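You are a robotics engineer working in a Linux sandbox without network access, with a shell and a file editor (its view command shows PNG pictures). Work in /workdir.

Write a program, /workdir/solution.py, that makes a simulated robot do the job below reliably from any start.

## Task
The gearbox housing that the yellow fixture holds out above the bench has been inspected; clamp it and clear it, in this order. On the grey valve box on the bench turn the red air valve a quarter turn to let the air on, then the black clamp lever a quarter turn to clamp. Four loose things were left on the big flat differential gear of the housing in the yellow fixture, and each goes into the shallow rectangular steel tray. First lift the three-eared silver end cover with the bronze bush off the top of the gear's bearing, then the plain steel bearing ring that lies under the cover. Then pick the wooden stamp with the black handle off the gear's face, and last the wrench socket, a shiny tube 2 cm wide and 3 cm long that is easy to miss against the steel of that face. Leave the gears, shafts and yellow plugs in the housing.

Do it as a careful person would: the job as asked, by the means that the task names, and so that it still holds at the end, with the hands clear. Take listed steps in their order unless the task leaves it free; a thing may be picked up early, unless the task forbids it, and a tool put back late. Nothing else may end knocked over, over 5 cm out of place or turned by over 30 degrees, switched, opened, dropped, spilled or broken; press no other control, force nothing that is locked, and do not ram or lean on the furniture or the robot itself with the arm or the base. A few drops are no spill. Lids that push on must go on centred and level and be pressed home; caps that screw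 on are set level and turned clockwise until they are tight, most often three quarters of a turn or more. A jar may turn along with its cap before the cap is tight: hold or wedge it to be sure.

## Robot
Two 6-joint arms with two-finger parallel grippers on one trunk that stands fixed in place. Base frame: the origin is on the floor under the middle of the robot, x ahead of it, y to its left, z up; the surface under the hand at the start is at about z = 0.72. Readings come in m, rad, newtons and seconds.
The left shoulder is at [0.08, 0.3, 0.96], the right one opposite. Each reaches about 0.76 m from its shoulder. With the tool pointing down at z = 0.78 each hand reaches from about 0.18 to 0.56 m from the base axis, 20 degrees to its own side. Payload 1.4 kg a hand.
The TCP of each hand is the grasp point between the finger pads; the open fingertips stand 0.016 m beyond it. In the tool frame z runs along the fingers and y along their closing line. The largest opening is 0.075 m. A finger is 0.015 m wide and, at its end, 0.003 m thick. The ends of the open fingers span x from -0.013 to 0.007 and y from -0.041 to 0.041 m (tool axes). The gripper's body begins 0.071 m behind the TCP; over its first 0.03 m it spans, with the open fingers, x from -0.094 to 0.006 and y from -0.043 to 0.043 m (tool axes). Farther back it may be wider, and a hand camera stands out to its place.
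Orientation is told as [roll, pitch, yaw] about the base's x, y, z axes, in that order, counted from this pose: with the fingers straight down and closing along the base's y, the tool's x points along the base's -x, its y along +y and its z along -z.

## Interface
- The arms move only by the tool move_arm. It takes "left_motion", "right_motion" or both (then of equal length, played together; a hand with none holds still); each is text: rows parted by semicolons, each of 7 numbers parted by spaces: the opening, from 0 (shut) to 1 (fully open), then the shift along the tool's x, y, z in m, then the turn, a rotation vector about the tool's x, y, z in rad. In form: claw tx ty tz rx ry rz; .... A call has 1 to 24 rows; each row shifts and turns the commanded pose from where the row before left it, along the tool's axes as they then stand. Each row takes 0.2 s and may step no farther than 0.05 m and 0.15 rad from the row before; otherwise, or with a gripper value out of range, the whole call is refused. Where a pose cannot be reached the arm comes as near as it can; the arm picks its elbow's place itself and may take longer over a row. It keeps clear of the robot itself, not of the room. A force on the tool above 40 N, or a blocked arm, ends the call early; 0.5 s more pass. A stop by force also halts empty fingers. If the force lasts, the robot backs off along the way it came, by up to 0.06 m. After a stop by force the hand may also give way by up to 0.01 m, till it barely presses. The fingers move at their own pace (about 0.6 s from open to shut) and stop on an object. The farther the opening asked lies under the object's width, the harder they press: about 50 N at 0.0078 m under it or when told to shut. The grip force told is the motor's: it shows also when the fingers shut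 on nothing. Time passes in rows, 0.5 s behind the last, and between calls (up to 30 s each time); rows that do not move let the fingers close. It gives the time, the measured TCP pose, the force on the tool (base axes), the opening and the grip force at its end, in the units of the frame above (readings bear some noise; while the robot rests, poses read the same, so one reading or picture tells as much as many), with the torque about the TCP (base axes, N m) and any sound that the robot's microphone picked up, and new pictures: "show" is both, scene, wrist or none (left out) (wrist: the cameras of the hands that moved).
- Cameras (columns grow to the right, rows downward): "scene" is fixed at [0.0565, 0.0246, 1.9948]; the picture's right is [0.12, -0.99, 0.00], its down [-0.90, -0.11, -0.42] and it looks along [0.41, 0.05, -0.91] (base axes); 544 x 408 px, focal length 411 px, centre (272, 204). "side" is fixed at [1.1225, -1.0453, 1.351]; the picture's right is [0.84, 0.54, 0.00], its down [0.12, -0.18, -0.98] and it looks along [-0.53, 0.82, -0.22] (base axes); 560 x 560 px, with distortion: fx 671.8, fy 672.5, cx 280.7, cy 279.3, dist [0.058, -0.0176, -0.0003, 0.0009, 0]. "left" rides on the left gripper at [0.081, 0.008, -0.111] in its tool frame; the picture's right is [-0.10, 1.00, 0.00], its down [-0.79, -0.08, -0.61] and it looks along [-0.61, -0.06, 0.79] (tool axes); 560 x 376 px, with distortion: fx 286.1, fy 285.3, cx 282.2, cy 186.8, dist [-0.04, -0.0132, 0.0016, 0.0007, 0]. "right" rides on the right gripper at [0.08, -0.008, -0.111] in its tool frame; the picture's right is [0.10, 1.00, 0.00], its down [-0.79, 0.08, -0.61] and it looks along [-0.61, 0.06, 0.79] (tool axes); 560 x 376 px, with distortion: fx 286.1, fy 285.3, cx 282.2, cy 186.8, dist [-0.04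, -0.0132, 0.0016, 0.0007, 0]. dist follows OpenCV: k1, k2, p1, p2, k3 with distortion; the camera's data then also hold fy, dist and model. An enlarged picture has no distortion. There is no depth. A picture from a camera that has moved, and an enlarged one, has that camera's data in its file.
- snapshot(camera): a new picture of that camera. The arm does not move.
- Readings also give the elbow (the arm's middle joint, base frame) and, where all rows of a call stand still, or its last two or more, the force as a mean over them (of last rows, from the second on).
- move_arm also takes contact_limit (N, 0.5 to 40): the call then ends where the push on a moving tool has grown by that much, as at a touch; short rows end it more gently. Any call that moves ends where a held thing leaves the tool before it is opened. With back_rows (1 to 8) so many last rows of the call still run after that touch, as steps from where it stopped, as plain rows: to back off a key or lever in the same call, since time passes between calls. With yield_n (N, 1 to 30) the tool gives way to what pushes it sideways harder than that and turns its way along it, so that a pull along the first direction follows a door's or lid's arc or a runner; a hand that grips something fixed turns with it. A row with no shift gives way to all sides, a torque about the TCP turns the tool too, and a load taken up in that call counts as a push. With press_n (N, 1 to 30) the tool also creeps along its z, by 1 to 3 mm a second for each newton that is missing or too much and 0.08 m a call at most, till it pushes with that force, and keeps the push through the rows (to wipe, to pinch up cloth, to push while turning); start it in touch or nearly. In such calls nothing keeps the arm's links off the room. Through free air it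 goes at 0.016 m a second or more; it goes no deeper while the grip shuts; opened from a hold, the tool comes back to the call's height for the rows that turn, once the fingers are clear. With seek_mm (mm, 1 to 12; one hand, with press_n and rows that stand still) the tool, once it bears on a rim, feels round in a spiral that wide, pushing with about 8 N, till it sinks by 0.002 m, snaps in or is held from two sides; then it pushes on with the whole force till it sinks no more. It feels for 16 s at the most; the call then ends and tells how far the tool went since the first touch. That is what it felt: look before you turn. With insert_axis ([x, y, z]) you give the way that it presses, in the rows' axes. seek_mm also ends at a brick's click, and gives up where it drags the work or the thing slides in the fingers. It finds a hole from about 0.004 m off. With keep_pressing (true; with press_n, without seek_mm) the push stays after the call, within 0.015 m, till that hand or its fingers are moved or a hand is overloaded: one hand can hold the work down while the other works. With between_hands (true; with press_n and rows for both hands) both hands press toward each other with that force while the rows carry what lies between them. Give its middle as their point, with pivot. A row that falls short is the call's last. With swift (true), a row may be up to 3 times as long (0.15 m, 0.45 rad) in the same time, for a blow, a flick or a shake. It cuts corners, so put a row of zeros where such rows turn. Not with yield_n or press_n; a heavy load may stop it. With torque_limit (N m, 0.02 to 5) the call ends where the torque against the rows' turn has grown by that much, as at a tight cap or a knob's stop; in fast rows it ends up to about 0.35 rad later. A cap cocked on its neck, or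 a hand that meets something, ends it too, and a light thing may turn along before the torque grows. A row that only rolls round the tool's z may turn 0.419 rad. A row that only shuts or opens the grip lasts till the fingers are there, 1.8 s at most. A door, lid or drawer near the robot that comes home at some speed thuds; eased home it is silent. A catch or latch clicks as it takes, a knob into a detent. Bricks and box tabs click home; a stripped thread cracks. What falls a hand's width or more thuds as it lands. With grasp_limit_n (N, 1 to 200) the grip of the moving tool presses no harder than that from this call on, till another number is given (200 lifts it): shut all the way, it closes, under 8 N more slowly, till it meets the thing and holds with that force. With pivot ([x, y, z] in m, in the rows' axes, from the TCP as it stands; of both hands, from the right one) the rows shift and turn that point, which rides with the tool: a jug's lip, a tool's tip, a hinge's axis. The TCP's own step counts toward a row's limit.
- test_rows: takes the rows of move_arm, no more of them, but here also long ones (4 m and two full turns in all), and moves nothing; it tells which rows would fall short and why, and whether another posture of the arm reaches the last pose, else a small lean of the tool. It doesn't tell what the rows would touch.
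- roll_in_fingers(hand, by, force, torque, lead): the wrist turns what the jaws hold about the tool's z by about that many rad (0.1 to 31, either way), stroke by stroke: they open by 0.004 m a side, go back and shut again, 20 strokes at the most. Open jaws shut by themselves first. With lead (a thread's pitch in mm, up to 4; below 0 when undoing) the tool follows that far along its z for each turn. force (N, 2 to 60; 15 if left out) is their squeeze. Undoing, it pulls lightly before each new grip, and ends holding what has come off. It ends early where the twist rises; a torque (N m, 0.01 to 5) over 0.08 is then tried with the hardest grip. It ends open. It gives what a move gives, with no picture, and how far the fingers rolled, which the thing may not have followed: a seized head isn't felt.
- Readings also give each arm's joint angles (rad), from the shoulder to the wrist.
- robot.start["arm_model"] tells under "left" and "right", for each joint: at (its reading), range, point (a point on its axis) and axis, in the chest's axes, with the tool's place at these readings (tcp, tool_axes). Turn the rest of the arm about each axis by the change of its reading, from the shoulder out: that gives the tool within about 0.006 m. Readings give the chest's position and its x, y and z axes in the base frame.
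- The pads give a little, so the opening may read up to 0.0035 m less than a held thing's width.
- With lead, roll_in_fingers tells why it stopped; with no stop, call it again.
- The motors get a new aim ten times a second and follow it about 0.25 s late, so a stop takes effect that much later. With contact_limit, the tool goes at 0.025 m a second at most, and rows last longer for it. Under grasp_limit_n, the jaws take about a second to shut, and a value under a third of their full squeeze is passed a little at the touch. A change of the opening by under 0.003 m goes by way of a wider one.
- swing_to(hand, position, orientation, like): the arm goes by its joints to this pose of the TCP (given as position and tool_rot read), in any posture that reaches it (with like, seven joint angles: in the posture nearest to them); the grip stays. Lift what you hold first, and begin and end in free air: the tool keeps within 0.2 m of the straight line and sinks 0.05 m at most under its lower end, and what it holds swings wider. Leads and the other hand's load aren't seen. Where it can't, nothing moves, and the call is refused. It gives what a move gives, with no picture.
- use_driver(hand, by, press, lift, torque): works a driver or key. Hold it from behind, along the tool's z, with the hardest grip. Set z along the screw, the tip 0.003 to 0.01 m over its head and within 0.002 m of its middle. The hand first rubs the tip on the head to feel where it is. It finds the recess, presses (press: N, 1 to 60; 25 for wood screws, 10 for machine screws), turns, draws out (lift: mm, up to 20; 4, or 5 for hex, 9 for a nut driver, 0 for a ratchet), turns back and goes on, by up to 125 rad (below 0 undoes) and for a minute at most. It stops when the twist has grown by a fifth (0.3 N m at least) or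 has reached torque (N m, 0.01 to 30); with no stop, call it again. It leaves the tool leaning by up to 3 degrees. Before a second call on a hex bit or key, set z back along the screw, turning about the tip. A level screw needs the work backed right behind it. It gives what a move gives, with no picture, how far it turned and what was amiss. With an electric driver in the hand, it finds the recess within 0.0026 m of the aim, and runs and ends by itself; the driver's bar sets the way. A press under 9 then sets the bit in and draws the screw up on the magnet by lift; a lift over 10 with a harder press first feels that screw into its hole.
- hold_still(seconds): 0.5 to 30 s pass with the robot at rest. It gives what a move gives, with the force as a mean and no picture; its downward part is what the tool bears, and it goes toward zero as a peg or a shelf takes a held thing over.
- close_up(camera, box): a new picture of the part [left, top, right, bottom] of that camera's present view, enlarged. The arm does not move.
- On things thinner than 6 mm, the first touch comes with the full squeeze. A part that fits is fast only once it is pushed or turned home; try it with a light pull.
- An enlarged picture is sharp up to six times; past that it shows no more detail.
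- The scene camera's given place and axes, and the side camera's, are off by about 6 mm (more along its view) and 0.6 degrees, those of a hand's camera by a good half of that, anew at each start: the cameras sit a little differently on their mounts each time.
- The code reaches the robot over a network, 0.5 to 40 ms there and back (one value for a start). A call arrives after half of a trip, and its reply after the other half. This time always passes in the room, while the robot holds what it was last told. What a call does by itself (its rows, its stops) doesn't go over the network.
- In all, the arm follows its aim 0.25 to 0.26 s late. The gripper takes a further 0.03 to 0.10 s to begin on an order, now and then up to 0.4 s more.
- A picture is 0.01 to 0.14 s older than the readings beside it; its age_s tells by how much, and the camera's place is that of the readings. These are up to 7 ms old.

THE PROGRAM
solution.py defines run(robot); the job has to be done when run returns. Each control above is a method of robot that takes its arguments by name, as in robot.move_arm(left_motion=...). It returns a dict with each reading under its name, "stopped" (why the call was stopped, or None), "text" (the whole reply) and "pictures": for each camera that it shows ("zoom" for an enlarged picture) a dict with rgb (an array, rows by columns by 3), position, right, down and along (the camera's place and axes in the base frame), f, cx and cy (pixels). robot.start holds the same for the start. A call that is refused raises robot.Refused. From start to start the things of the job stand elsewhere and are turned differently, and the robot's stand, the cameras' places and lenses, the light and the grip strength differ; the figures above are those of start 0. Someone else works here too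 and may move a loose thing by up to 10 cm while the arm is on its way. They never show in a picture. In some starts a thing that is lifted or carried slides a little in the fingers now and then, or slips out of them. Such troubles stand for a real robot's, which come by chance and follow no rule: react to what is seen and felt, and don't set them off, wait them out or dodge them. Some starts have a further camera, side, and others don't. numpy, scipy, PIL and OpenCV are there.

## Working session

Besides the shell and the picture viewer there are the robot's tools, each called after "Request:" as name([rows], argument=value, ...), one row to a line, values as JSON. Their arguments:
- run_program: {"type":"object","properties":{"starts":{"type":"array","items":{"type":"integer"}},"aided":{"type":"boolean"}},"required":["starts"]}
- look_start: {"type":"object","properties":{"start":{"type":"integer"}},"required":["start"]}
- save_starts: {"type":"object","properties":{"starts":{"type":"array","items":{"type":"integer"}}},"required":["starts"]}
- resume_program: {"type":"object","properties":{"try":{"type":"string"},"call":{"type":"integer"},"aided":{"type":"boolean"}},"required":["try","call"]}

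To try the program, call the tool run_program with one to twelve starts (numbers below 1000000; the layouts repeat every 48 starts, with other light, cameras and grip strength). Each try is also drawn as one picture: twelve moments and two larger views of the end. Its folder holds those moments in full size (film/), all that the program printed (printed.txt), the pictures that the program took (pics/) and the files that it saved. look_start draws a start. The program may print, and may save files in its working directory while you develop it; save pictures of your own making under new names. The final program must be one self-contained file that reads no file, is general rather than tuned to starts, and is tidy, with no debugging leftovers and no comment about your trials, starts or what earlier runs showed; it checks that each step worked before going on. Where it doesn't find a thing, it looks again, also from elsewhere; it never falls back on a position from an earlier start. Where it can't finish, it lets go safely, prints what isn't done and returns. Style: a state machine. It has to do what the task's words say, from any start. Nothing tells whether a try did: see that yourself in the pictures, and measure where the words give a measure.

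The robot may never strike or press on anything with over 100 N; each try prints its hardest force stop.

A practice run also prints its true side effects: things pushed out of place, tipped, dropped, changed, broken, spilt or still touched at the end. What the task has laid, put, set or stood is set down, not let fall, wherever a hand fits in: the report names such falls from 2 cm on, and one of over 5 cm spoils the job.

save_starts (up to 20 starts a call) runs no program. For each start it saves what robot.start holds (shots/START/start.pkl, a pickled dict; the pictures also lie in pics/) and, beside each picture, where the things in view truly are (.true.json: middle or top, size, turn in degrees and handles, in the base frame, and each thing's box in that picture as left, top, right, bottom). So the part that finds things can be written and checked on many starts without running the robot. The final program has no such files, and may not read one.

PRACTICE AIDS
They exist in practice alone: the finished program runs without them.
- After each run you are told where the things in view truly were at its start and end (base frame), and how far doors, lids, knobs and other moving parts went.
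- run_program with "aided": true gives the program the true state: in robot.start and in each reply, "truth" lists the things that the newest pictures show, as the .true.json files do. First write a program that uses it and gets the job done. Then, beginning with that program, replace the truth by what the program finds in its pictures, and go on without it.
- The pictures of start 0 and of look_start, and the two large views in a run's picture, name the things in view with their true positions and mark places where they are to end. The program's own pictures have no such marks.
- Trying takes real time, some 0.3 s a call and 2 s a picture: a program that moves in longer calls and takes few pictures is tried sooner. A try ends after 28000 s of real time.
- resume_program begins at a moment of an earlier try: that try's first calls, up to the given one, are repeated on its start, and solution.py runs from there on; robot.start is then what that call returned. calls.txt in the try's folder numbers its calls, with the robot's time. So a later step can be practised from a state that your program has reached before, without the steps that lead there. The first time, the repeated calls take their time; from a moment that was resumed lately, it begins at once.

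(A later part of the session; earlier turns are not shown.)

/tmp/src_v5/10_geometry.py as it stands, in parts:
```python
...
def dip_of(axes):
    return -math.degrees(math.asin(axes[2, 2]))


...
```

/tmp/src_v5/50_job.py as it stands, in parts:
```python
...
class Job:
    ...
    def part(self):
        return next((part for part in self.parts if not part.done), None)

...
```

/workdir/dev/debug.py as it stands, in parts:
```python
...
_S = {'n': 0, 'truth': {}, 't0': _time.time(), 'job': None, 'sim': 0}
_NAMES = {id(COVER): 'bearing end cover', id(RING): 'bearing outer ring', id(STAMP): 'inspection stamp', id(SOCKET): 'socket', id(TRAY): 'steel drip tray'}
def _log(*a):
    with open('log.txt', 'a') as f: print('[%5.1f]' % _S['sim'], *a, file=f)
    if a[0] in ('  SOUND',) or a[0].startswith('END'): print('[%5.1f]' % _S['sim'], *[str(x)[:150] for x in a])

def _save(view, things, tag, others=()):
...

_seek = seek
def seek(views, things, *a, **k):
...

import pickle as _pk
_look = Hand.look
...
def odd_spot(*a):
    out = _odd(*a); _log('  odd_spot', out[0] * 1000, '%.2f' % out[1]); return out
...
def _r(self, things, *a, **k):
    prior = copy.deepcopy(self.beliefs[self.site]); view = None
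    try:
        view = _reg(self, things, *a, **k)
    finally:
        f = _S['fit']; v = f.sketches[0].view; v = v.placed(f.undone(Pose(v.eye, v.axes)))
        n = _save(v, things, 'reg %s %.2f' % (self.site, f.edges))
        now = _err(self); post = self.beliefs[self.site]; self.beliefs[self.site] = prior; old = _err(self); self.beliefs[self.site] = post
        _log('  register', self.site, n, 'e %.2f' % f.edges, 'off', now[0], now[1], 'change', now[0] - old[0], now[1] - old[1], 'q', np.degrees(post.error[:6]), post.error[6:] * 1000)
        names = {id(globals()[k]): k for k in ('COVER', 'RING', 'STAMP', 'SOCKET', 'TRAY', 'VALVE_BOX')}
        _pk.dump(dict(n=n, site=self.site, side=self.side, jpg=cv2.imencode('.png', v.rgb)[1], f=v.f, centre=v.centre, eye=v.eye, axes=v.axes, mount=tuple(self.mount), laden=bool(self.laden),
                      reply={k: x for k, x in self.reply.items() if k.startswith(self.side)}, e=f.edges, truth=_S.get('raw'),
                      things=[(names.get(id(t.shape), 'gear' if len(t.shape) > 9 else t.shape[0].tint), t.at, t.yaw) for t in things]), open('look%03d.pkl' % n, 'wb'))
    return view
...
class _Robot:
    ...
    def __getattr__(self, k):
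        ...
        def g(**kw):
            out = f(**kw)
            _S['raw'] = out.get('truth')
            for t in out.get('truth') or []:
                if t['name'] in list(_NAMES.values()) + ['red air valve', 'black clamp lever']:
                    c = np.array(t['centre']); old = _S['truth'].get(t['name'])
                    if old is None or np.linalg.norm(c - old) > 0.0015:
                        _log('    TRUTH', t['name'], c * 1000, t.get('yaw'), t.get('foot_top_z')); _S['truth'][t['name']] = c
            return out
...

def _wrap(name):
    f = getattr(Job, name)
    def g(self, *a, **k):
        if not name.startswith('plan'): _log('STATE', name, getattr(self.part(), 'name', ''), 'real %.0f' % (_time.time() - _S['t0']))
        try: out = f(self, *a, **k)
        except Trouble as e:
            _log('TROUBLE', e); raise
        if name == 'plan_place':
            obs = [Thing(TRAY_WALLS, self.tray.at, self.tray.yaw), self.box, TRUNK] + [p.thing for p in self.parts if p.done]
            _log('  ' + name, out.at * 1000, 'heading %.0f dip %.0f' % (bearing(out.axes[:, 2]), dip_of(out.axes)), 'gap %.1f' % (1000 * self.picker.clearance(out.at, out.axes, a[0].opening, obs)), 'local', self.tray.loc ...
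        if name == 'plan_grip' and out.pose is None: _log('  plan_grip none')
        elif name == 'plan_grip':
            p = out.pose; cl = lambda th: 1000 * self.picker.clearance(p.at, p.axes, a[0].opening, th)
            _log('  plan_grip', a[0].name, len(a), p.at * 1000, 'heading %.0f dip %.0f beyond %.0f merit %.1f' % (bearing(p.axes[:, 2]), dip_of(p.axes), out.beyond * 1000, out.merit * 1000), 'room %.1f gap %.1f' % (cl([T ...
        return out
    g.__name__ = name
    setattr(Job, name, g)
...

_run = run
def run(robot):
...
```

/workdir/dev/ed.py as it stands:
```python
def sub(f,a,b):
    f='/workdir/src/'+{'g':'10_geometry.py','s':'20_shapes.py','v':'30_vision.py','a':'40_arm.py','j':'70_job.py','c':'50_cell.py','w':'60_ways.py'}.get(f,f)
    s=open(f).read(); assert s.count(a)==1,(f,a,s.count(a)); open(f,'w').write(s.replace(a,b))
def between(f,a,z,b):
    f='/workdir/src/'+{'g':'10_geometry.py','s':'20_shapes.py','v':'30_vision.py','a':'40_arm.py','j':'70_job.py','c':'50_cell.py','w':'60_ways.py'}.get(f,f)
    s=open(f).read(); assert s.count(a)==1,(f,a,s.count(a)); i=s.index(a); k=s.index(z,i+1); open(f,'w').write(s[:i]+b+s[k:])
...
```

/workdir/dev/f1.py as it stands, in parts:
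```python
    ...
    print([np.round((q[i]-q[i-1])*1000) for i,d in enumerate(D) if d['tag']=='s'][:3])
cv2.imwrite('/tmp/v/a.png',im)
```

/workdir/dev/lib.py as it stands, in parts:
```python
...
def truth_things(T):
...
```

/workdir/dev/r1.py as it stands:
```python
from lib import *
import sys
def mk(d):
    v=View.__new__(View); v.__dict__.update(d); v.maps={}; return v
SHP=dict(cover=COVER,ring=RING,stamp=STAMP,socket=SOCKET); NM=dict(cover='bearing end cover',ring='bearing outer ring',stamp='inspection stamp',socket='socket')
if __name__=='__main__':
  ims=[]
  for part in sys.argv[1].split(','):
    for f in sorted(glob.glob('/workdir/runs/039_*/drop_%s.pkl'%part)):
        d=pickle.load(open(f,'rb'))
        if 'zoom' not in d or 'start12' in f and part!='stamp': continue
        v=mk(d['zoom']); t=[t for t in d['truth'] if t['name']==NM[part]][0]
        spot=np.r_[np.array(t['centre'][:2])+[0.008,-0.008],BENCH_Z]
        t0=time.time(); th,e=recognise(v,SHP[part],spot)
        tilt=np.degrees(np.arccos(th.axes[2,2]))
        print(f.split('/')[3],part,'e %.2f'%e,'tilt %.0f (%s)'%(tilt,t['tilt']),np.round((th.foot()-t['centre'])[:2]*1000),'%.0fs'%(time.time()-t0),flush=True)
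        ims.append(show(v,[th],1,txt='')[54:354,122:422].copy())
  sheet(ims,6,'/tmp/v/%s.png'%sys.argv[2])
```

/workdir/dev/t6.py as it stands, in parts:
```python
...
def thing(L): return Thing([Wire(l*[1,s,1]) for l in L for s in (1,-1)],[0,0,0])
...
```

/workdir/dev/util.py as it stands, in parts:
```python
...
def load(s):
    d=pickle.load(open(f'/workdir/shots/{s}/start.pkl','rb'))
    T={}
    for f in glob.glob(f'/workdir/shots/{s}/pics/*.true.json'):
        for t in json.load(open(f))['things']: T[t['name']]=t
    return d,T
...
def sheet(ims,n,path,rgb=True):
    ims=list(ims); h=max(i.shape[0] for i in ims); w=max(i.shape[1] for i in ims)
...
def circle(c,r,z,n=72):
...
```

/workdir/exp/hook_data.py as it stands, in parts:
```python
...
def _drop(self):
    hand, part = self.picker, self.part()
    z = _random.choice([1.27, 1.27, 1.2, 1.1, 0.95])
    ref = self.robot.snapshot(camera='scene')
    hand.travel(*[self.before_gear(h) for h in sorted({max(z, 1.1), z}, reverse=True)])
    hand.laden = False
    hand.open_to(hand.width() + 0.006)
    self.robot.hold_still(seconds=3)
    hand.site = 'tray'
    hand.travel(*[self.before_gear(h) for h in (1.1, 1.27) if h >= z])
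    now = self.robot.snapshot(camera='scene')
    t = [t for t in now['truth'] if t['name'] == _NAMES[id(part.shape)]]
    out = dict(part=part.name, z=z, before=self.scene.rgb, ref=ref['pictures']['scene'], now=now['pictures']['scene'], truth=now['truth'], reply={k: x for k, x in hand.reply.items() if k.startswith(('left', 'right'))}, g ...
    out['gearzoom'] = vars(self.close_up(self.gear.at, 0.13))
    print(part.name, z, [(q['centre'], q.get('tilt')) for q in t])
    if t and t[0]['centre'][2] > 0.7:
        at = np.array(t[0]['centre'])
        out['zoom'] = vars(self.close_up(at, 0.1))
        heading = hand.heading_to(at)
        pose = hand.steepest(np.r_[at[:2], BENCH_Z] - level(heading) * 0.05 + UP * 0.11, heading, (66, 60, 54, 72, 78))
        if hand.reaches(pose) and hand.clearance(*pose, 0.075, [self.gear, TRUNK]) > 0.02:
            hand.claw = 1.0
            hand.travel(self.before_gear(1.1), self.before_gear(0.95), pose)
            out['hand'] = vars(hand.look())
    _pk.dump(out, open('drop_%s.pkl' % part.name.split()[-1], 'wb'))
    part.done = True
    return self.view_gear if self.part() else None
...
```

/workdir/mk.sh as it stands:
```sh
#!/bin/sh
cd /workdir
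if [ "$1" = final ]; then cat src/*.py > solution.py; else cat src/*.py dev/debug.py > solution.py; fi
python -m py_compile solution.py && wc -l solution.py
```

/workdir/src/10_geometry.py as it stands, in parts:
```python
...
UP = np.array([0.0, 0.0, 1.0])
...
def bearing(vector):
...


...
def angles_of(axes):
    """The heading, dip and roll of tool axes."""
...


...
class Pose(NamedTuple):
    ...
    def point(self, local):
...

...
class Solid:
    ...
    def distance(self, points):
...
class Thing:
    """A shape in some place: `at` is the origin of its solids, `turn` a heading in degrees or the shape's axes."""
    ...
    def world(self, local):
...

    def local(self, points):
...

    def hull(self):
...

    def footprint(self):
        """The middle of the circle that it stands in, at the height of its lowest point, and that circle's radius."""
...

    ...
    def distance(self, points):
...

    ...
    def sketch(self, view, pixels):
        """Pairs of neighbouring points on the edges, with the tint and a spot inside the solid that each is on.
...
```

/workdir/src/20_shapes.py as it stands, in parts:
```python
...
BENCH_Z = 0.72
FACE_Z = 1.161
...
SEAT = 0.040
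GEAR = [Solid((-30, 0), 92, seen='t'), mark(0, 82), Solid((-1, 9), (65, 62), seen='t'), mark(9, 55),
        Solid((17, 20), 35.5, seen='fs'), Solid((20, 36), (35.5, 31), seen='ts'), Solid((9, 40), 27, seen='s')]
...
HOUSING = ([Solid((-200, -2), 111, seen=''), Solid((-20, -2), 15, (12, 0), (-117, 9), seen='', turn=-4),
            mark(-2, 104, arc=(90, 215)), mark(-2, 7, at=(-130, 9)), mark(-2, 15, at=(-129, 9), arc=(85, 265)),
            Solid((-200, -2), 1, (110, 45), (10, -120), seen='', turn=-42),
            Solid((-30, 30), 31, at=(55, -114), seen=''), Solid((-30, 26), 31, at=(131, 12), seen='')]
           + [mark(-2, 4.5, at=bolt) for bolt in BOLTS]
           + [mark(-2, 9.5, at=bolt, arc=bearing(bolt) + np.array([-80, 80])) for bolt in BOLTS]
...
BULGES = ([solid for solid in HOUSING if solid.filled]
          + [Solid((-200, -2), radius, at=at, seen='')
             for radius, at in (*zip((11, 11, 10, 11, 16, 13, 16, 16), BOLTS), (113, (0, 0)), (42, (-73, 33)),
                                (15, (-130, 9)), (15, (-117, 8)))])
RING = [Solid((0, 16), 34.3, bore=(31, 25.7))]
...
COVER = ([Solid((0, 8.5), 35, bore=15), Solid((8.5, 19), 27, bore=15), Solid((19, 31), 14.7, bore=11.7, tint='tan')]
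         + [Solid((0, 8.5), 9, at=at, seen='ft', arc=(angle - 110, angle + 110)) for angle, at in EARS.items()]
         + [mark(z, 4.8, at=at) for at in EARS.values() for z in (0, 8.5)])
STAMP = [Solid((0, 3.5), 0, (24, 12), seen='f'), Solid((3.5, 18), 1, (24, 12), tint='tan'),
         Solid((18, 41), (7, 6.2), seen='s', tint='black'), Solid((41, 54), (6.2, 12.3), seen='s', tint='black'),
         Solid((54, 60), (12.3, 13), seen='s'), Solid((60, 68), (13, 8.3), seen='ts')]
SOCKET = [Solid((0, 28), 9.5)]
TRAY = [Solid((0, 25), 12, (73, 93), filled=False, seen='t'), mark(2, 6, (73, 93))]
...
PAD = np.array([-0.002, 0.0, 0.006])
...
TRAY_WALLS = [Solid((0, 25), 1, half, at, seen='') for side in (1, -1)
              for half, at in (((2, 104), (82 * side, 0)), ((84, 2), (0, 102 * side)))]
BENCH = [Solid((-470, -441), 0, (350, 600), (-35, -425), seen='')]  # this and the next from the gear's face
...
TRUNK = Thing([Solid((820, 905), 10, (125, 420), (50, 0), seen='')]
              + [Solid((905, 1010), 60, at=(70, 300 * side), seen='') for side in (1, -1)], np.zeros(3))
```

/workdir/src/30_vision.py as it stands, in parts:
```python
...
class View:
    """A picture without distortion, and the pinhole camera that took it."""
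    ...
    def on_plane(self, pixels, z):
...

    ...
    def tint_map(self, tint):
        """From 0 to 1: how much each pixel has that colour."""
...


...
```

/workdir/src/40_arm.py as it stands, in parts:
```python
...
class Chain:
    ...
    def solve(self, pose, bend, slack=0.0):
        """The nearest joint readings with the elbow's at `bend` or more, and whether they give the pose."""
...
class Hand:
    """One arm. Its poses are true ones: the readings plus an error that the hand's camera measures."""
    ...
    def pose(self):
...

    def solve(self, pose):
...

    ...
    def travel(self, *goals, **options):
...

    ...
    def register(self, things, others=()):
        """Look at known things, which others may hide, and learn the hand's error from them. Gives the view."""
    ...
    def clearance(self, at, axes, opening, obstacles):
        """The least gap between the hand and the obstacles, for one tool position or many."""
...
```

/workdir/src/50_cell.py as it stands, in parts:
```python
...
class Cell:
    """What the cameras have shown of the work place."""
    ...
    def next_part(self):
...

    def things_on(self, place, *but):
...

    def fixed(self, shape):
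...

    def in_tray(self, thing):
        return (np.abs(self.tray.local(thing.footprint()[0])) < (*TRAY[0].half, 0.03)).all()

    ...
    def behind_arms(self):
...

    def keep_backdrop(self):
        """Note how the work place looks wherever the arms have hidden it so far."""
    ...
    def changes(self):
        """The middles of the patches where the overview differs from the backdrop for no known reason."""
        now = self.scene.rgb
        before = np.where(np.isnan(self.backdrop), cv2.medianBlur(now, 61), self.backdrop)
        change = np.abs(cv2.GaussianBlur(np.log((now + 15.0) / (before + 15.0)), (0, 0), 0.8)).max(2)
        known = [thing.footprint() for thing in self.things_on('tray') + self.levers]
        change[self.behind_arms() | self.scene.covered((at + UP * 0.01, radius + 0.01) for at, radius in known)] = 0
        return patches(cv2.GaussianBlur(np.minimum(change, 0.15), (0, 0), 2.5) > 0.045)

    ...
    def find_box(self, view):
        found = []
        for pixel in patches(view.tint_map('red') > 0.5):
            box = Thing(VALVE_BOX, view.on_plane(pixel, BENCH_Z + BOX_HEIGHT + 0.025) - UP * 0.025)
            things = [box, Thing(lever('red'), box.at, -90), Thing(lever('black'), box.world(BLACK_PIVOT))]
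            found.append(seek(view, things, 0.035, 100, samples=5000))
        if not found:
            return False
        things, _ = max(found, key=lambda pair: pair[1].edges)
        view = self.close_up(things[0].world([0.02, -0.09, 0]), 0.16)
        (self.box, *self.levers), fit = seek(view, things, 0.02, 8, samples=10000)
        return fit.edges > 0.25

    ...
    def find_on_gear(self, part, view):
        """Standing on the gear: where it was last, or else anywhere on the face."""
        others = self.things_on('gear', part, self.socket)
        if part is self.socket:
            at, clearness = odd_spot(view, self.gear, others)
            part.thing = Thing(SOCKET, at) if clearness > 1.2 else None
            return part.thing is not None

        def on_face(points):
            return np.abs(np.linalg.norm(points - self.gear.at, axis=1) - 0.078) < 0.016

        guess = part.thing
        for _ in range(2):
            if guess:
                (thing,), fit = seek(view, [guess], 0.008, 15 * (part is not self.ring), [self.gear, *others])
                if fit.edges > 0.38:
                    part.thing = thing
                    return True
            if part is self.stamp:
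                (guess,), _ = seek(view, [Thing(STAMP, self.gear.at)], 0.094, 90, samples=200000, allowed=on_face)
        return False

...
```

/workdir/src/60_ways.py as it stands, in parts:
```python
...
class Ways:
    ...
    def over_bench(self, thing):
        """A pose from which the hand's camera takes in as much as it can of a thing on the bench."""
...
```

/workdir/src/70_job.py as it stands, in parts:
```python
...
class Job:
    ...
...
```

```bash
        last = first + np.argmax(hand.clearance(arc[first:], axes, 0.0, [home]) < 0.0) + 3
        hand.stroke([Pose(at, axes) for at in arc[first:last + 1]])
        return self.view_levers

    def leave_levers(self):
        """Hand over to the arm that is nearer to the gear."""
        hand, self.hand = self.hand, self.ways.hand
        hand.site, hand.claw = None, 1.0
        if hand is not self.hand:
            heading = hand.outward * 50
            hand.travel(Pose(hand.chain.shoulder + level(heading) * 0.3 + UP * 0.02, attitude(heading, 80)))
        return self.view_gear

    # ---- states: taking a part off the gear

    def view_gear(self):
        """Rise before the housing and find the parts that are still on the gear."""
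        hand, cell, part = self.hand, self.cell, self.cell.next_part()
        hand.site, hand.claw = 'gear', part.opening / FULL_OPENING
        hand.travel(*self.ways.upward())
        cell.overview()
        above = cell.close_up(cell.gear.at, 0.13)
        bare = (cell.cover, cell.stamp) if part is cell.cover else cell.parts
        seen = [other for other in bare if other.place == 'gear' and cell.find_on_gear(other, above)]
        view = self.register_gear()
        if part in seen:
            cell.keep_backdrop()
        elif not cell.find_on_gear(part, view):
            return self.search
        hand.travel(self.ways.over_gear(part))
        self.register_gear()
        return self.choose_grip

    def choose_grip(self):
        """Decide how to hold the next part, or the stamp first if it has to be slid out of the way."""
        cell = self.cell
        self.grip = self.ways.plan_grip(cell.next_part())
        self.slide = self.ways.plan_slide(self.grip)
        if self.slide:
            self.grip = self.ways.plan_grip(cell.stamp)
        if self.grip.pose is None:
            raise Trouble('there is no room to take the %s' % self.grip.part.name)
        return self.approach

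    def approach(self):
        """Come near in stages, with the camera above the housing's rim, and look at each."""
        hand, cell, part = self.hand, self.cell, self.grip.part
        hand.claw = self.grip.opening / FULL_OPENING
        hand.travel(hovering(self.grip.pose, 0.08))
        for back in (0.055, 0.034):
            pose = self.grip.pose.moved(back, back * SLOPE)
            hand.follow([pose.moved(up=max(FACE_Z + 0.004 - pose.point(hand.mount.at)[2], 0))], back / 4)
            _, fit = seek(self.register_gear(), [part.thing], 0.002, 0, [cell.gear, *cell.things_on('gear', part)], 500)
            if part is not cell.socket and fit.edges < 0.17:
                raise Trouble('the %s is not where it was' % part.name)
            grip = self.ways.plan_grip(part, headings=[angles_of(pose.axes)[0] + swing for swing in (-2, 0, 2)])
            self.grip = self.grip if grip.pose is None else grip
        return self.close_in

    def close_in(self):
        """Slide the open fingers round the part, a little high, lower them, and shut them."""
        hand, part, goal = self.hand, self.grip.part, self.grip.pose
        ahead, high = level(angles_of(goal.axes)[0]), goal.tipped(1.3)
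        hand.creep(high.moved(0.018, 0.005))
        hand.aim(high.moved(0.018, 0.005).at)
        for _ in range(3):
            if (high.at - hand.pose().at) @ ahead > 0.003:
                hand.creep(high)
        hand.aim(goal.at)
        miss, beyond = hand.pose().at - goal.at, (goal.point(FINGERTIP) - part.thing.at) @ ahead
        self.shut(beyond + miss @ ahead > 0.0015 and np.linalg.norm(np.cross(miss, ahead)) < 0.007)
        return self.slide_aside if self.slide else self.lift

    def slide_aside(self):
        hand, stamp, centre = self.hand, self.cell.stamp, self.cell.gear.at
        way = [hand.pose().swung(centre, angle) for angle in np.linspace(0, self.slide, 5)[1:]]
        for pose in way:
            hand.creep(pose)
        hand.aim(way[-1].at)
        hand.open_to(self.grip.opening)
        hand.creep(way[-1].moved(0.05, 0.03))
        stamp.thing = stamp.thing.swung(centre, self.slide)
        return self.view_gear

    def lift(self):
        """The joints give way under the load, so it takes some goes until the part is free."""
        hand, start = self.hand, self.hand.pose()
        hand.laden, self.grip.part.place = True, 'astray'
        for _ in range(3):
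            if hand.pose().at[2] < start.at[2] + 0.012:
                hand.creep(start.moved(0.007, 0.022), lead=0.045)
        if hand.site == 'gear':
            hand.travel(start.moved(0.06, 0.05), start.moved(0.11, 0.07), self.ways.before_gear(COLUMN[-1]))
        else:
            hand.travel(entry(start))
        self.check_hold()
        return self.carry if hand.site == 'gear' else self.lay_down

    # ---- states: into the tray

    def carry(self):
        """Find the tray anew."""
        if not any(map(self.cell.find_tray, self.overviews())):
            raise Trouble('the tray is not in sight')
        return self.lay_down

    def lay_down(self):
        hand, tray = self.hand, self.cell.tray
        self.view_tray(*self.ways.downward())
        self.check_hold()
        place, laid = self.ways.plan_place(self.grip, tray)
        hand.travel(place.moved(up=0.08))
        if hand.share_in_view(hand.pose(), tray.hull()) > 0.2:
            self.view_tray(stay=True)
        self.set_down(place)
        self.grip.part.thing = laid
        return self.check_laid

    def check_laid(self):
        cell, part = self.cell, self.grip.part
        (part.thing,), fit = seek(self.view_tray(), [part.thing], 0.03, 30, cell.things_on('tray'), 6000)
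        if fit.edges > 0.2 and cell.in_tray(part.thing):
            part.place = 'tray'
        return self.resume

    def withdraw(self):
        self.hand.site, self.hand.claw = None, 1.0
        self.hand.travel(*self.ways.downward())

    # ---- states: after a setback

    def recover(self):
        if self.hand is None:
            return self.look_again
        self.back_out()
        return self.resume

    def search(self):
        """Look for a part that is not where it was; failing that, have another look at the gear."""
        cell, part = self.cell, self.cell.next_part()
        found = len(part.searches) < 4 and any(cell.find_astray(part) for _ in self.overviews())
        part.searches.append(found)
        if not found:
            part.place = 'lost' if part.searches.count(False) > 1 else 'gear'
        return self.view_astray if part.place == 'astray' else self.resume

    def view_astray(self):
        """Look at a fallen part from near, and decide how to pinch it."""
        hand, part = self.hand, self.cell.next_part()
        hand.claw = 1.0
        if part.thing.at[2] > HIGH_UP:
            hand.site = 'gear'
            for pose in (self.ways.before_gear(COLUMN[-1]), self.ways.over_gear(part)):
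                hand.travel(pose)
                self.register_gear()
        else:
            self.view_tray(*self.ways.downward())
            hand.travel(self.ways.over_bench(part.thing))
        self.track(part, 0.025, 8, 0.03 if hand.site == 'gear' else 0.006)
        self.grip = self.ways.plan_pinch(part)
        return self.pinch

    def pinch(self):
        """Come at a fallen part along the fingers, mending the aim from the hand's pictures, and shut them."""
        hand, part, goal = self.hand, self.grip.part, self.grip.pose
        hand.claw = self.grip.opening / FULL_OPENING
        hand.travel(entry(goal))
        for back in (0.07, 0.04):
            hand.follow([goal.backed(back)], back / 4)
            goal = Pose(goal.at + self.track(part, back / 6, 0, back / 15), goal.axes)
        self.grip = self.grip._replace(pose=goal)
        for pose in (goal.backed(0.025), goal.backed(0.008), goal):
            hand.creep(pose)
            hand.aim(pose.at)
        self.shut(np.linalg.norm(hand.pose().at - goal.at) < 0.009)
        return self.lift

    def give_up(self):
        """Back out, and set what the hand holds down on the bench before the housing."""
        with contextlib.suppress(Trouble, self.robot.Refused):
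            if self.hand:
                self.back_out()
            if self.hand and self.hand.laden:
                way = self.ways.downward()
                self.hand.travel(*way)
                self.set_down(self.ways.plan_place(self.grip, Thing(TRAY, np.r_[way[-1].at[:2], BENCH_Z]))[0])

    # ---- what the states share

    def overviews(self):
        """New overviews, with the raised arm swung farther out of the way for each."""
        for pose in self.ways.lookouts():
            way = [*self.ways.upward()[:-1], pose]
            if np.linalg.norm(pose.at - self.hand.pose().at) > 0.06:
                self.hand.travel(*way)
            yield self.cell.overview()

    def register_gear(self):
        cell = self.cell
        small = cell.things_on('gear', cell.cover, cell.ring, cell.stamp)
        return self.hand.register([cell.gear, *cell.things_on('gear', cell.socket)], small)

    def view_tray(self, *way, stay=False):
        hand, cell = self.hand, self.cell
        hand.site = 'tray'
        if not stay:
            hand.travel(*way, self.ways.over_bench(cell.tray))
        return hand.register([cell.tray, cell.box, *cell.levers])

    def track(self, part, reach, swing, rise):
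        """Find a fallen part again in the hand's picture. Gives how far it is from where it was thought to be."""
        before = part.thing.at
        (part.thing,), fit = seek(self.hand.look(), [part.thing], reach, swing, samples=20000, rise=rise)
        if fit.edges < 0.2:
            raise Trouble('the %s is not where it was' % part.name)
        return part.thing.at - before

    def holding(self):
        """Whether the jaws are as wide as the grip should have them, or hold anything at all in the air."""
        width, (least, most) = self.hand.width(), self.grip.widths
        aloft = np.linalg.norm(self.hand.pose().at - self.grip.pose.at) > 0.02
        return least < width < most or aloft and width > EMPTY

    def check_hold(self):
        if not self.holding():
            raise Trouble('the %s has left the fingers' % self.grip.part.name)

    def shut(self, arrived):
        if arrived:
            self.hand.open_to(0.0)
        if not (arrived and self.holding()):
            self.grip.part.missed.append(angles_of(self.grip.pose.axes)[0])
            raise Trouble('the fingers did not get the %s' % self.grip.part.name)

    def set_down(self, place):
        """Lower the held part until its edge is down, let it swing flat in a light grip, and let go."""
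        hand, grip = self.hand, self.grip
        tilt = angles_of(place.axes)[1] - angles_of(grip.pose.axes)[1]
        edge = grip.part.thing.footprint()[1] * abs(math.sin(math.radians(tilt)))
        for height in (0.06, edge + 0.028, edge):
            hand.creep(place.moved(up=height))
        with contextlib.suppress(Trouble):
            hand.creep(place, lead=0.0, grasp_limit_n=6)
        hand.laden = False
        hand.open_to(grip.opening)
        hand.creep(place.backed(0.02).moved(up=0.022), lead=0.0)
        hand.travel(place.moved(0.03, 0.09))

    def back_out(self):
        """Let go of anything but a lifted part, and draw the hand into free air."""
        hand = self.hand
        if hand.laden:
            hand.open_to(0.0)
            hand.laden = self.holding()
        if not hand.laden and hand.claw == 0 and hand.width() > EMPTY:
            hand.open_to(hand.width() + 0.02)
        pose = hand.pose()
        if pose.at[2] > HIGH_UP and np.linalg.norm((pose.at - self.cell.gear.at)[:2]) < 0.15:
            hand.creep(pose.moved(0.02, 0.012), pose.moved(0.08, 0.045), lead=0.0)
        elif pose.at[2] < BENCH_Z + 0.13:
            hand.creep(pose.backed(0.03).moved(up=0.05), lead=0.0)


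def run(robot):
    Job(robot).run()
E
cd dev; export PYTHONPATH=.:$PYTHONPATH; cat > /tmp/p7.py <<'E'
from ed import *
sub(g,'''import collections
import copy
import itertools
import math
import re
from typing''','''"""Turns the air valve and the clamp lever, then clears four loose parts off the gear into the steel tray.

Things are found by fitting outlines of their shapes to the pictures. The joints are too soft to trust their readings,
so each hand measures its own error by looking at the things that it is about to work on."""
import collections
import contextlib
import copy
import math
import re
from dataclasses import dataclass, field
from itertools import product
from typing''')
between(v,"def recognise(","def odd_spot(",'''def recognise(view, shape, rests, spot):
    """How a shape lies near a spot on a surface, and how well that fits the view.

    It is tried on its rests, each given as a tilt and a twist in degrees, and then as leaning on something."""
    shifts = np.array([(x, y, 0) for x in range(-27, 28, 3) for y in range(-27, 28, 3)]) / 1000
    turns, found = np.broadcast_to(np.eye(3), (len(shifts), 3, 3)), []
    leans = product(range(20, 180, 35), {twist for _, twist in rests})
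    for (tilt, twist), play in [(rest, 2) for rest in rests] + [(lean, 18) for lean in leans]:
        if play > 2 and max(score for _, score in found) > 0.6:
            break
        guesses = []
        for heading in range(0, 360, 15):
            thing = Thing(shape, spot, spin(heading) @ rot([0, math.radians(tilt), 0]) @ spin(twist))
            thing = thing.shifted(spot - thing.footprint()[0])
            merits = Sketch(view, [thing], most=150).scores(turns, shifts, 3.0)[0]
            guesses.append((merits.max(), thing.shifted(shifts[merits.argmax()])))
        for _, thing in sorted(guesses, key=lambda guess: -guess[0])[:2]:
            (thing,), fit = seek(view, [thing], 0.005, 10, samples=1000, tilt=play)
            found.append((thing, fit.edges - 0.005 * play))
    return max(found, key=lambda pair: pair[1])


def patches(mask):
    """The middles of the largest patches in a mask, the largest first."""
    _, _, stats, middles = cv2.connectedComponentsWithStats(np.uint8(mask))
    areas = stats[1:, cv2.CC_STAT_AREA]
    return [middles[1 + k] for k in np.argsort(-areas)[:12] if areas[k] >= 8]


''')
sub(v,'''            field = np.dstack([(dv * dv - du * du).mean(2) / scale, (-2 * du * dv).mean(2) / scale])
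            self.maps[blur] = cv2.GaussianBlur(field, (0, 0), blur) if blur else field''','''            vectors = np.dstack([(dv * dv - du * du).mean(2) / scale, (-2 * du * dv).mean(2) / scale])
            self.maps[blur] = cv2.GaussianBlur(vectors, (0, 0), blur) if blur else vectors''')
sub(v,'''        field = cv2.remap(view.edge_map(blur), u, v, cv2.INTER_LINEAR)
        edges = (field[..., 0] * (du * du - dv * dv) + field[..., 1] * 2 * du * dv) / (du * du + dv * dv + 1e-9)''','''        seen = cv2.remap(view.edge_map(blur), u, v, cv2.INTER_LINEAR)
        edges = (seen[..., 0] * (du * du - dv * dv) + seen[..., 1] * 2 * du * dv) / (du * du + dv * dv + 1e-9)''')
sub(s,"BOX_HEIGHT = 0.055","HIGH_UP = 1.1  # what is higher than this is on the housing\nBOX_HEIGHT = 0.055")
sub(s,"FINGERTIP = np","EMPTY = 0.0015  # the most that the jaws read when they are shut on nothing\nFINGERTIP = np")
sub(s,"TRAY_FLOOR = 0.004\n","")
sub(a,'''    def open_to(self, width):''','''    def stroke(self, way):
        """Come down to a way and push along it until its end, a firm stop, or a lever that snaps free; then rise."""
        places = np.array([pose.at for pose in way])
        self.travel(way[0].moved(up=0.065))
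        self.creep(way[0].moved(up=0.04))
        self.creep(way[0])
        for _ in range(30):
            gaps = np.linalg.norm((places - self.pose().at)[:, :2], axis=1)
            left = len(way) - 1 - gaps.argmin()
            if left == 0 or gaps.min() > 0.010 or self.lag() > (0.028 if left < 12 else 0.088):
                break
            self.creep(way[min(gaps.argmin() + 6, len(way) - 1)], lead=0.09)
        self.creep(self.pose(), lead=0.0)
        self.travel(self.pose().moved(up=0.06), lead=0.0)

    def open_to(self, width):''')
sub(a,'''    def look(self):''','''    def share_in_view(self, pose, points):
        return self.camera.placed(pose.outward(self.mount)).shows(points, 20).mean()

    def look(self):''')
sub(a,'''        for share, samples, border, most in ((1, 30000, -50, 200) if first else (1, 4000, -5, 200), (0.3, 1000, 4, 600)):
''','''        rough = (1, 30000, -50, 200) if first else (1, 4000, -5, 200)
        for share, samples, border, most in (rough, (0.3, 1000, 4, 600)):
''')
E
python /tmp/p7.py; sed -i "s/'j':'50_job.py'/'j':'70_job.py','c':'50_cell.py','w':'60_ways.py'/; s/g,s,v,a,j='gsvaj'/g,s,v,a,j,c,w='gsvajcw'/" ed.py; awk 'length>120{print FILENAME": "FNR}' ../src/*.py; grep -h "seek other\|seek steel" ../runs/038_start5[14]/log.txt | head -20
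```

```text
[  0.0]   seek other4 [] at [ 832.  -569.4] yaw -28 moved [-0.6  6. ] e 0.14 t 0.87
[  0.0]   seek other4 [] at [ 563.3 -135.7] yaw 0 moved [ 0.2 19.4] e 0.62 t 0.95
[  0.0]   seek other4 [1] at [ 563.6 -136.4] yaw 0 moved [ 0.3 -0.7] e 0.64 t 0.99
[  0.0]   seek other7 [] at [615.2 246.4] yaw 0 moved [ 15.2 246.4] e 0.40 t 0.55
[  0.0]   seek other7 [2] at [615.3 246.5] yaw 0 moved [0.1 0.1] e 0.41 t 0.52
[  0.0]   seek other32 [3] at [614.2 248.6] yaw 0 moved [-1.1  2.1] e 0.74 t 0.00
[  0.0]   seek steel drip tray [] at [ 334.4 -226.2] yaw -61 moved [ -85.6 -226.2] e 0.77 t 0.00
[  5.8]   seek other2 [5] at [ 563.6 -136.4] yaw -92 moved [ 0. -0.] e 0.64 t 1.00
[ 34.4]   seek other2 [7] at [ 563.6 -136.4] yaw 1 moved [0. 0.] e 0.69 t 1.00
[ 53.4]   seek other2 [9] at [ 563.8 -261.4] yaw -54 moved [0. 0.] e 0.54 t 0.76
[ 74.0]   seek other2 [11] at [ 563.8 -261.4] yaw -91 moved [0. 0.] e 0.62 t 0.77
[128.4]   seek steel drip tray [] at [ 334.5 -226. ] yaw -61 moved [0.1 0.2] e 0.74 t 0.00
[208.4]   seek steel drip tray [] at [ 334.3 -226. ] yaw -61 moved [-0.2  0.1] e 0.75 t 0.00
[277.6]   seek steel drip tray [] at [ 334.1 -226.1] yaw -61 moved [-0.2 -0.1] e 0.75 t 0.00
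[347.4]   seek steel drip tray [] at [ 334.3 -226. ] yaw -61 moved [0.2 0.1] e 0.75 t 0.00
[  0.0]   seek other4 [] at [ 588.2 -132.6] yaw -0 moved [-0.7 21.3] e 0.79 t 0.77
[  0.0]   seek other4 [] at [ 897.9 -176. ] yaw 52 moved [-27.8  26.4] e 0.30 t 0.04
[  0.0]   seek other4 [1] at [ 588.3 -132.9] yaw -0 moved [ 0.1 -0.3] e 0.75 t 0.90
[  0.0]   seek other7 [] at [636.4 244.1] yaw 0 moved [ 36.4 244.1] e 0.47 t 0.03
[  0.0]   seek other7 [2] at [636.5 244. ] yaw 0 moved [ 0.1 -0.1] e 0.42 t 0.09
```

```bash
cd /workdir/dev; export PYTHONPATH=.:$PYTHONPATH; cat > /tmp/p8.py <<'E'
from ed import *
sub(j,"            self.view_tray(stay=True)","            self.register_tray()")
between(j,"    def view_tray(self, *way, stay=False):","    def track(",'''    def register_tray(self):
        return self.hand.register([self.cell.tray, self.cell.box, *self.cell.levers])

    def view_tray(self, *way):
        self.hand.site = 'tray'
        self.hand.travel(*way, self.ways.over_bench(self.cell.tray))
        return self.register_tray()

''')
sub(c,'''            part.thing = Thing(SOCKET, at) if clearness > 1.2 else None
            return part.thing is not None''','''            if clearness > 1.2:
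                part.thing = Thing(SOCKET, at)
            return clearness > 1.2''')
sub(c,"        return (np.abs(self.tray.local(thing.footprint()[0])) < (*TRAY[0].half, 0.03)).all()","        return (np.abs(self.tray.local(thing.hull())[:, :2]) < TRAY[0].half + TRAY[0].radius + 0.002).all()")
D='/workdir/dev/debug.py'
between(D,"_seek = seek","import pickle as _pk",'''def dip_of(a): return angles_of(a)[1]
def _tilt(t): return np.degrees(np.arccos(np.clip(t.axes[2, 2], -1, 1)))
_seek = seek
def seek(view, things, *a, **k):
    out, fit = _seek(view, things, *a, **k)
    if _S.get('quiet'): return out, fit
    name = _NAMES.get(id(things[0].shape), 'other%d' % len(things[0].shape))
    n = [_save(v, out, name) for v in [view] if v.size[0] == 560 or v.f > 600]
    _log('  seek', name, n, 'at', out[0].at * 1000, 'yaw %.0f' % out[0].yaw, 'moved', (out[0].at - things[0].at) * 1000, 'e %.2f t %.2f' % (fit.edges, fit.tint))
    return out, fit
_rec = recognise
def recognise(view, shape, rests, spot):
    _S['quiet'] = 1; t, e = _rec(view, shape, rests, spot); _S['quiet'] = 0
    _log('  recognise', _NAMES[id(shape)], _save(view, [t], 'recognise %.2f' % e), 'spot', spot * 1000, 'foot', t.footprint()[0] * 1000, 'tilt %.0f e %.2f' % (_tilt(t), e))
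    return t, e
_chg = Cell.changes
def _c(self):
    out = _chg(self); _S['n'] += 1; im = self.scene.rgb.copy(); im[self.behind_arms()] //= 2; im = cv2.resize(im, None, fx=1.5, fy=1.5)
    for k, p in enumerate(out): cv2.putText(im, str(k), tuple(int(x) for x in p * 1.5), 0, 0.5, (255, 0, 0), 1)
    cv2.imwrite('d%03d.jpg' % _S['n'], im[..., ::-1]); _log('  changes', _S['n'], len(out)); return out
Cell.changes = _c

''')
sub(D,"v = f.sketches[0].view;","v = f.sketch.view;")
sub(D,"_log('    TRUTH', t['name'], c * 1000, t.get('yaw'), t.get('foot_top_z'))","_log('    TRUTH', t['name'], c * 1000, t.get('yaw'), 'tilt', t.get('tilt'), t.get('foot_top_z'))")
between(D,"def _wrap(name):","_run = run",'''def _wrap(cls, name):
    f = getattr(cls, name)
    def g(self, *a, **k):
        if cls is Job: _log('STATE', name, getattr(self.cell.next_part(), 'name', ''), 'real %.0f' % (_time.time() - _S['t0']))
        try: out = f(self, *a, **k)
        except Trouble as e:
            _log('TROUBLE', e); raise
        if name == 'plan_place':
            p = out[0]; obs = [Thing(TRAY_WALLS, a[1].at, a[1].yaw), self.cell.box, TRUNK] + self.cell.things_on('tray')
            _log('  ' + name, p.at * 1000, np.array(angles_of(p.axes)), 'gap %.1f' % (1000 * self.hand.clearance(p.at, p.axes, a[0].opening, obs)), 'local', a[1].local(out[1].footprint()[0]) * 1000)
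        if name == 'plan_pinch':
            _log('  ' + name, out.pose.at * 1000, np.array(angles_of(out.pose.axes)), 'local', a[0].thing.local(out.pose.point(PAD)) * 1000, 'opening %.0f merit %.1f' % (out.opening * 1000, out.merit * 1000))
        if name == 'plan_grip' and out.pose is None: _log('  plan_grip none')
        elif name == 'plan_grip':
            p = out.pose; cl = lambda th: 1000 * self.hand.clearance(p.at, p.axes, a[0].opening, th)
            _log('  plan_grip', a[0].name, len(a), p.at * 1000, 'heading %.0f dip %.0f merit %.1f' % (bearing(p.axes[:, 2]), dip_of(p.axes), out.merit * 1000), 'room %.1f gap %.1f' % (cl([self.cell.fixed(GEAR)] + self.cell.things_on('gear', *a)), cl([self.cell.fixed(BULGES)])), 'q', np.round(self.hand.solve(p)[0], 2).tolist())
        return out
    g.__name__ = name
    setattr(cls, name, g)
_STATES = 'survey look_again view_levers turn_lever leave_levers view_gear choose_grip approach close_in slide_aside lift carry lay_down check_laid withdraw recover search view_astray pinch give_up'.split()
for _n in _STATES: _wrap(Job, _n)
for _n in ('plan_grip', 'plan_pinch', 'plan_place'): _wrap(Ways, _n)

''')
E
python /tmp/p8.py; cd ..; ./mk.sh; cd dev; cat > /tmp/q8.py <<'E'
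from r1 import *
class R: pass
ims=[]
for f in sorted(glob.glob('/workdir/runs/039_*/drop_*.pkl')):
    d=pickle.load(open(f,'rb')); st=int(f.split('start')[1].split('/')[0]); part=f.split('drop_')[1][:-4]
    gear=Thing(GEAR+HOUSING,*d['gear']); v=mk(d['gearzoom']); order=['cover','ring','stamp','socket']; k=order.index(part)
    stamp=Thing(STAMP,gear.world([-.069,-.041,0]),gear.yaw-59)
    out=[]
    (st_,),fit=seek(v,[stamp],0.008,15,[gear]); out.append('stamp%s %.2f'%('+' if k<2 else '-',fit.edges))
    if k>=2:
        on_face=lambda p: np.abs(np.linalg.norm(p-gear.at,axis=1)-0.078)<0.016
        (g2,),_=seek(v,[Thing(STAMP,gear.at)],0.094,90,samples=200000,allowed=on_face); out.append('any %.2f'%seek(v,[g2],0.008,15,[gear])[1].edges)
    others=[st_] if k<2 else []
    ring=Thing(RING,gear.at+UP*SEAT)
    out.append('ring%s %.2f'%('+' if k<1 else '-',seek(v,[ring],0.008,0,[gear,*others])[1].edges))
    out.append('cover- %.2f'%seek(v,[Thing(COVER,gear.at+UP*(SEAT+.016),gear.yaw-90)],0.008,15,[gear,*others])[1].edges)
    out.append('socket%s %.2f'%('+' if k<3 else '-',odd_spot(v,gear,others+[ring]*(k<1))[1]))
    print(st,part,*out,flush=True)
E
python /tmp/q8.py 2>&1 | grep -v -i warn | sort -k2,2 -s
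```

```text
1610 solution.py
12 cover stamp+ 0.50 ring+ 0.87 cover- 0.26 socket+ 2.89
18 cover stamp+ 0.49 ring+ 0.52 cover- 0.23 socket+ 2.32
30 cover stamp+ 0.53 ring+ 0.59 cover- 0.18 socket+ 2.61
33 cover stamp+ 0.49 ring+ 0.84 cover- 0.24 socket+ 2.60
5 cover stamp+ 0.49 ring+ 0.65 cover- 0.19 socket+ 2.50
9 cover stamp+ 0.60 ring+ 0.56 cover- 0.22 socket+ 2.48
12 ring stamp+ 0.51 ring- 0.26 cover- 0.17 socket+ 2.88
18 ring stamp+ 0.49 ring- 0.32 cover- 0.17 socket+ 2.35
30 ring stamp+ 0.53 ring- 0.29 cover- 0.17 socket+ 2.65
33 ring stamp+ 0.23 ring- 0.25 cover- 0.24 socket+ 2.63
9 ring stamp+ 0.60 ring- 0.25 cover- 0.15 socket+ 2.52
12 socket stamp- 0.16 any 0.20 ring- 0.26 cover- 0.21 socket- 0.57
18 socket stamp- 0.31 any 0.15 ring- 0.30 cover- 0.17 socket- 0.51
30 socket stamp- 0.25 any 0.24 ring- 0.29 cover- 0.16 socket- 0.49
33 socket stamp- 0.17 any 0.23 ring- 0.23 cover- 0.24 socket- 0.60
9 socket stamp- 0.20 any 0.25 ring- 0.26 cover- 0.13 socket- 0.57
12 stamp stamp- 0.16 any 0.18 ring- 0.26 cover- 0.16 socket+ 3.02
18 stamp stamp- 0.30 any 0.20 ring- 0.31 cover- 0.17 socket+ 2.45
30 stamp stamp- 0.24 any 0.18 ring- 0.29 cover- 0.15 socket+ 2.78
33 stamp stamp- 0.17 any 0.20 ring- 0.24 cover- 0.23 socket+ 2.70
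9 stamp stamp- 0.19 any 0.20 ring- 0.24 cover- 0.14 socket+ 2.67Traceback (most recent call last):
  File "/tmp/p8.py", line 18, in <module>
    between(D,"_seek = seek","import pickle as _pk",'''def dip_of(a): return angles_of(a)[1]
    ~~~~~~~^^^^^^^^^^^^^^^^^^^^^^^^^^^^^^^^^^^^^^^^^^^^^^^^^^^^^^^^^^^^^^^^^^^^^^^^^^^^^^^^^
    def _tilt(t): return np.degrees(np.arccos(np.clip(t.axes[2, 2], -1, 1)))
    ^^^^^^^^^^^^^^^^^^^^^^^^^^^^^^^^^^^^^^^^^^^^^^^^^^^^^^^^^^^^^^^^^^^^^^^^
    ...<19 lines>...
    
    
    ''')
    ^^^^
  File "/workdir/dev/ed.py", line 6, in between
    s=open(f).read(); assert s.count(a)==1,(f,a,s.count(a)); i=s.index(a); k=s.index(z,i+1); open(f,'w').write(s[:i]+b+s[k:])
      ~~~~^^^
FileNotFoundError: [Errno 2] No such file or directory: '/workdir/src//workdir/dev/debug.py'
```

```bash
cd /workdir/dev; export PYTHONPATH=.:$PYTHONPATH; python - <<'E'
s=open('/tmp/p8.py').read()
s="from ed import *\n"+s[s.index("D='/workdir"):].replace("D='/workdir/dev/debug.py'","D='../dev/debug.py'")
exec(s)
E
cd ..; ./mk.sh; cd dev; ls ../runs/039_start18/pics | head -30; cat > /tmp/q9.py <<'E'
from r1 import *
class R: pass
ims=[]
for st in (12,18,30,33,5,9):
    S,T=load(st); r=R(); r.start=S
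    hands=[Hand(r,'left'),Hand(r,'right')]; cell=Cell(r,hands)
    p=glob.glob('/workdir/runs/039_start%d/pics/*scene.png'%st)
    cell.keep_backdrop(); th=truth_things(T); cell.levers=[th['red'],th['black']]
    for part in ('cover','ring','stamp','socket'):
        f='/workdir/runs/039_start%d/drop_%s.pkl'%(st,part)
        if not glob.glob(f): continue
        d=pickle.load(open(f,'rb')); cell.gear=Thing(GEAR+HOUSING,*d['gear']); side=min(hands,key=lambda h:np.linalg.norm(h.chain.shoulder-cell.gear.at)); side.reply=d['reply']
        if part=='cover': cell.scene.rgb=d['before']; cell.keep_backdrop()
        cell.scene=View(d['now']); ch=cell.changes()
        im=cell.scene.rgb.copy(); im[cell.behind_arms()]//=2
        for k,p in enumerate(ch): cv2.circle(im,tuple(int(x) for x in p),9,(255,0,0),1); cv2.putText(im,str(k),(int(p[0])+9,int(p[1])),0,0.35,(255,255,0),1)
        if part in('cover','socket'): ims.append(im[30:380,:460])
sheet(ims[:9],3,'/tmp/v/a.png')
E
python /tmp/q9.py 2>&1 | grep -v -i warn
```

```text
1626 solution.py
000_left.json
000_left.png
000_right.json
000_right.png
000_scene.json
000_scene.png
000_side.json
000_side.png
001_zoom.json
001_zoom.png
002_zoom.json
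002_zoom.png
005_scene.json
005_scene.png
006_zoom.json
006_zoom.png
008_left.json
008_left.png
012_left.json
012_left.png
017_left.json
017_left.png
021_left.json
021_left.png
035_scene.json
035_scene.png
041_scene.json
041_scene.png
042_zoom.json
042_zoom.png
```

View /tmp/v/a.png

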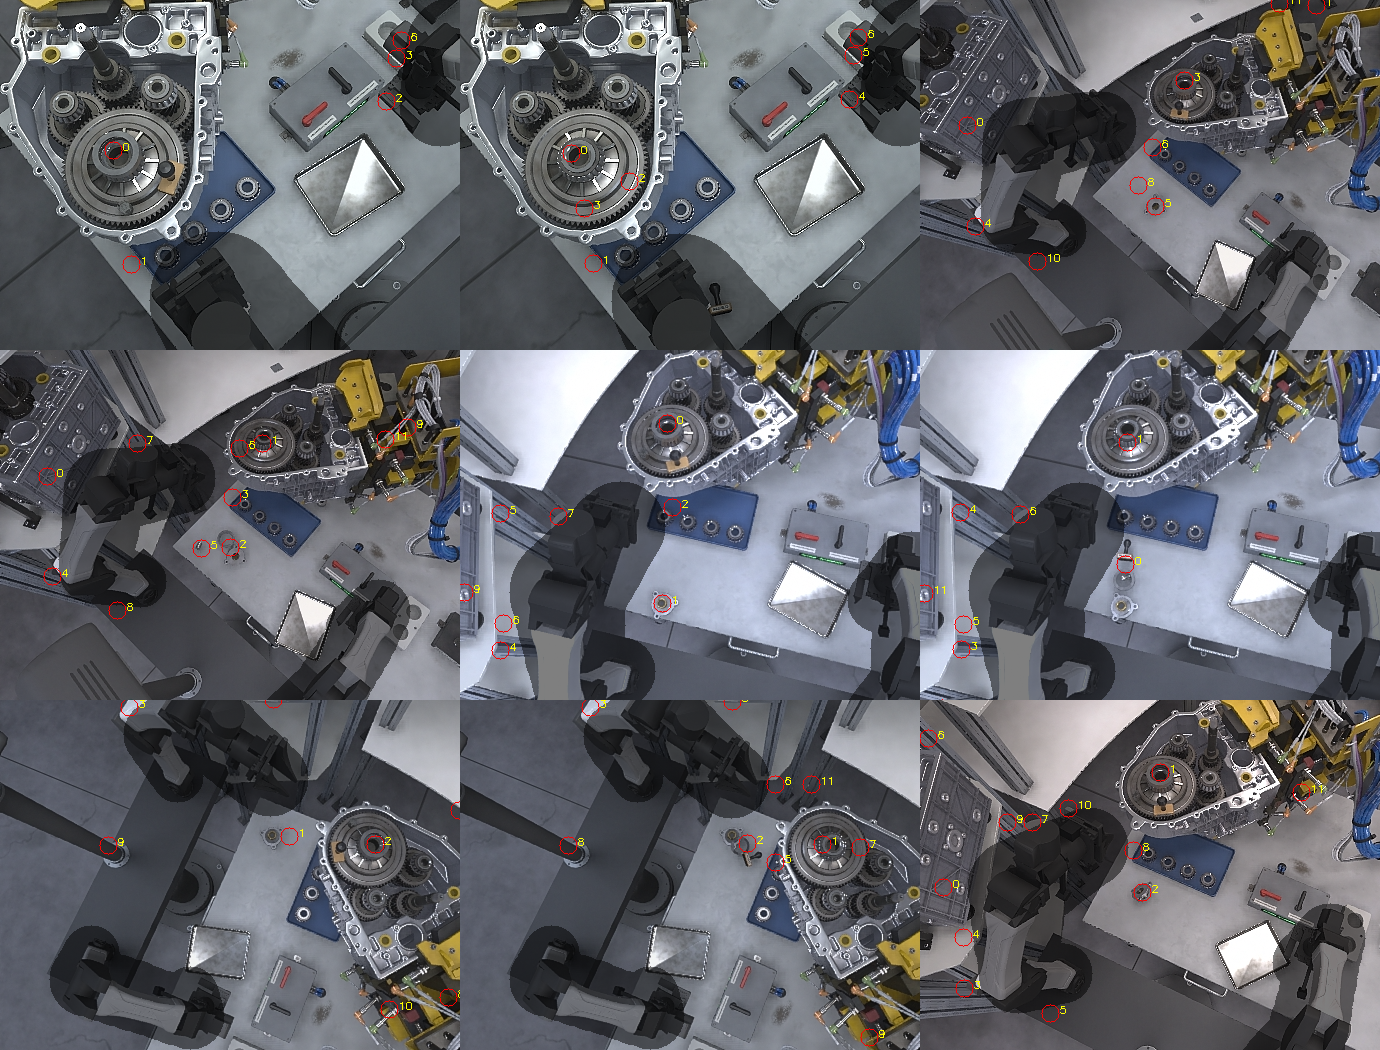

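```bash
cd /workdir/dev; export PYTHONPATH=.:$PYTHONPATH; python - <<'E'
from ed import *
sub(c,'''        change = np.abs(cv2.GaussianBlur(np.log((now + 15.0) / (before + 15.0)), (0, 0), 0.8)).max(2)
''','''        ratio = np.log((now + 15.0) / (before + 15.0))
        change = np.abs(cv2.GaussianBlur(ratio, (0, 0), 0.8) - cv2.GaussianBlur(ratio, (0, 0), 2.5)).max(2)
''')
sub(c,"return patches(cv2.GaussianBlur(np.minimum(change, 0.15), (0, 0), 2.5) > 0.045)","return patches(cv2.GaussianBlur(np.minimum(change, 0.06), (0, 0), 3) > 0.018)")
sub(c,"differs from the backdrop for no known reason","differs sharply from the backdrop for no known reason")
sub(c,"        \"\"\"The middles of the patches where the overview","        \"\"\"The middles of the patches where the overview".replace("The middles of the patches where","Patches where"))
sub(c,"for pixel in patches(view.tint_map('red') > 0.5):","for pixel in patches(view.tint_map('red') > 0.5)[:8]:")
sub(v,"np.argsort(-areas)[:12] if","np.argsort(-areas) if")
sub(v,"The middles of the largest patches","The middles of the patches")
E
python - <<'E'
s=open('/tmp/q9.py').read()
s=s.replace("ch=cell.changes()","ch=[p for p in cell.changes() if np.linalg.norm(cell.scene.on_plane(p,FACE_Z)-cell.gear.at)<0.11 or cell.fixed(BENCH).distance(cell.scene.on_plane(p,BENCH_Z))<0.005]").replace("('cover','socket')","('ring','socket') or st==5")
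open('/tmp/q9.py','w').write(s)
E
python /tmp/q9.py 2>&1 | grep -v -i warn
```

```text
(no output)
```

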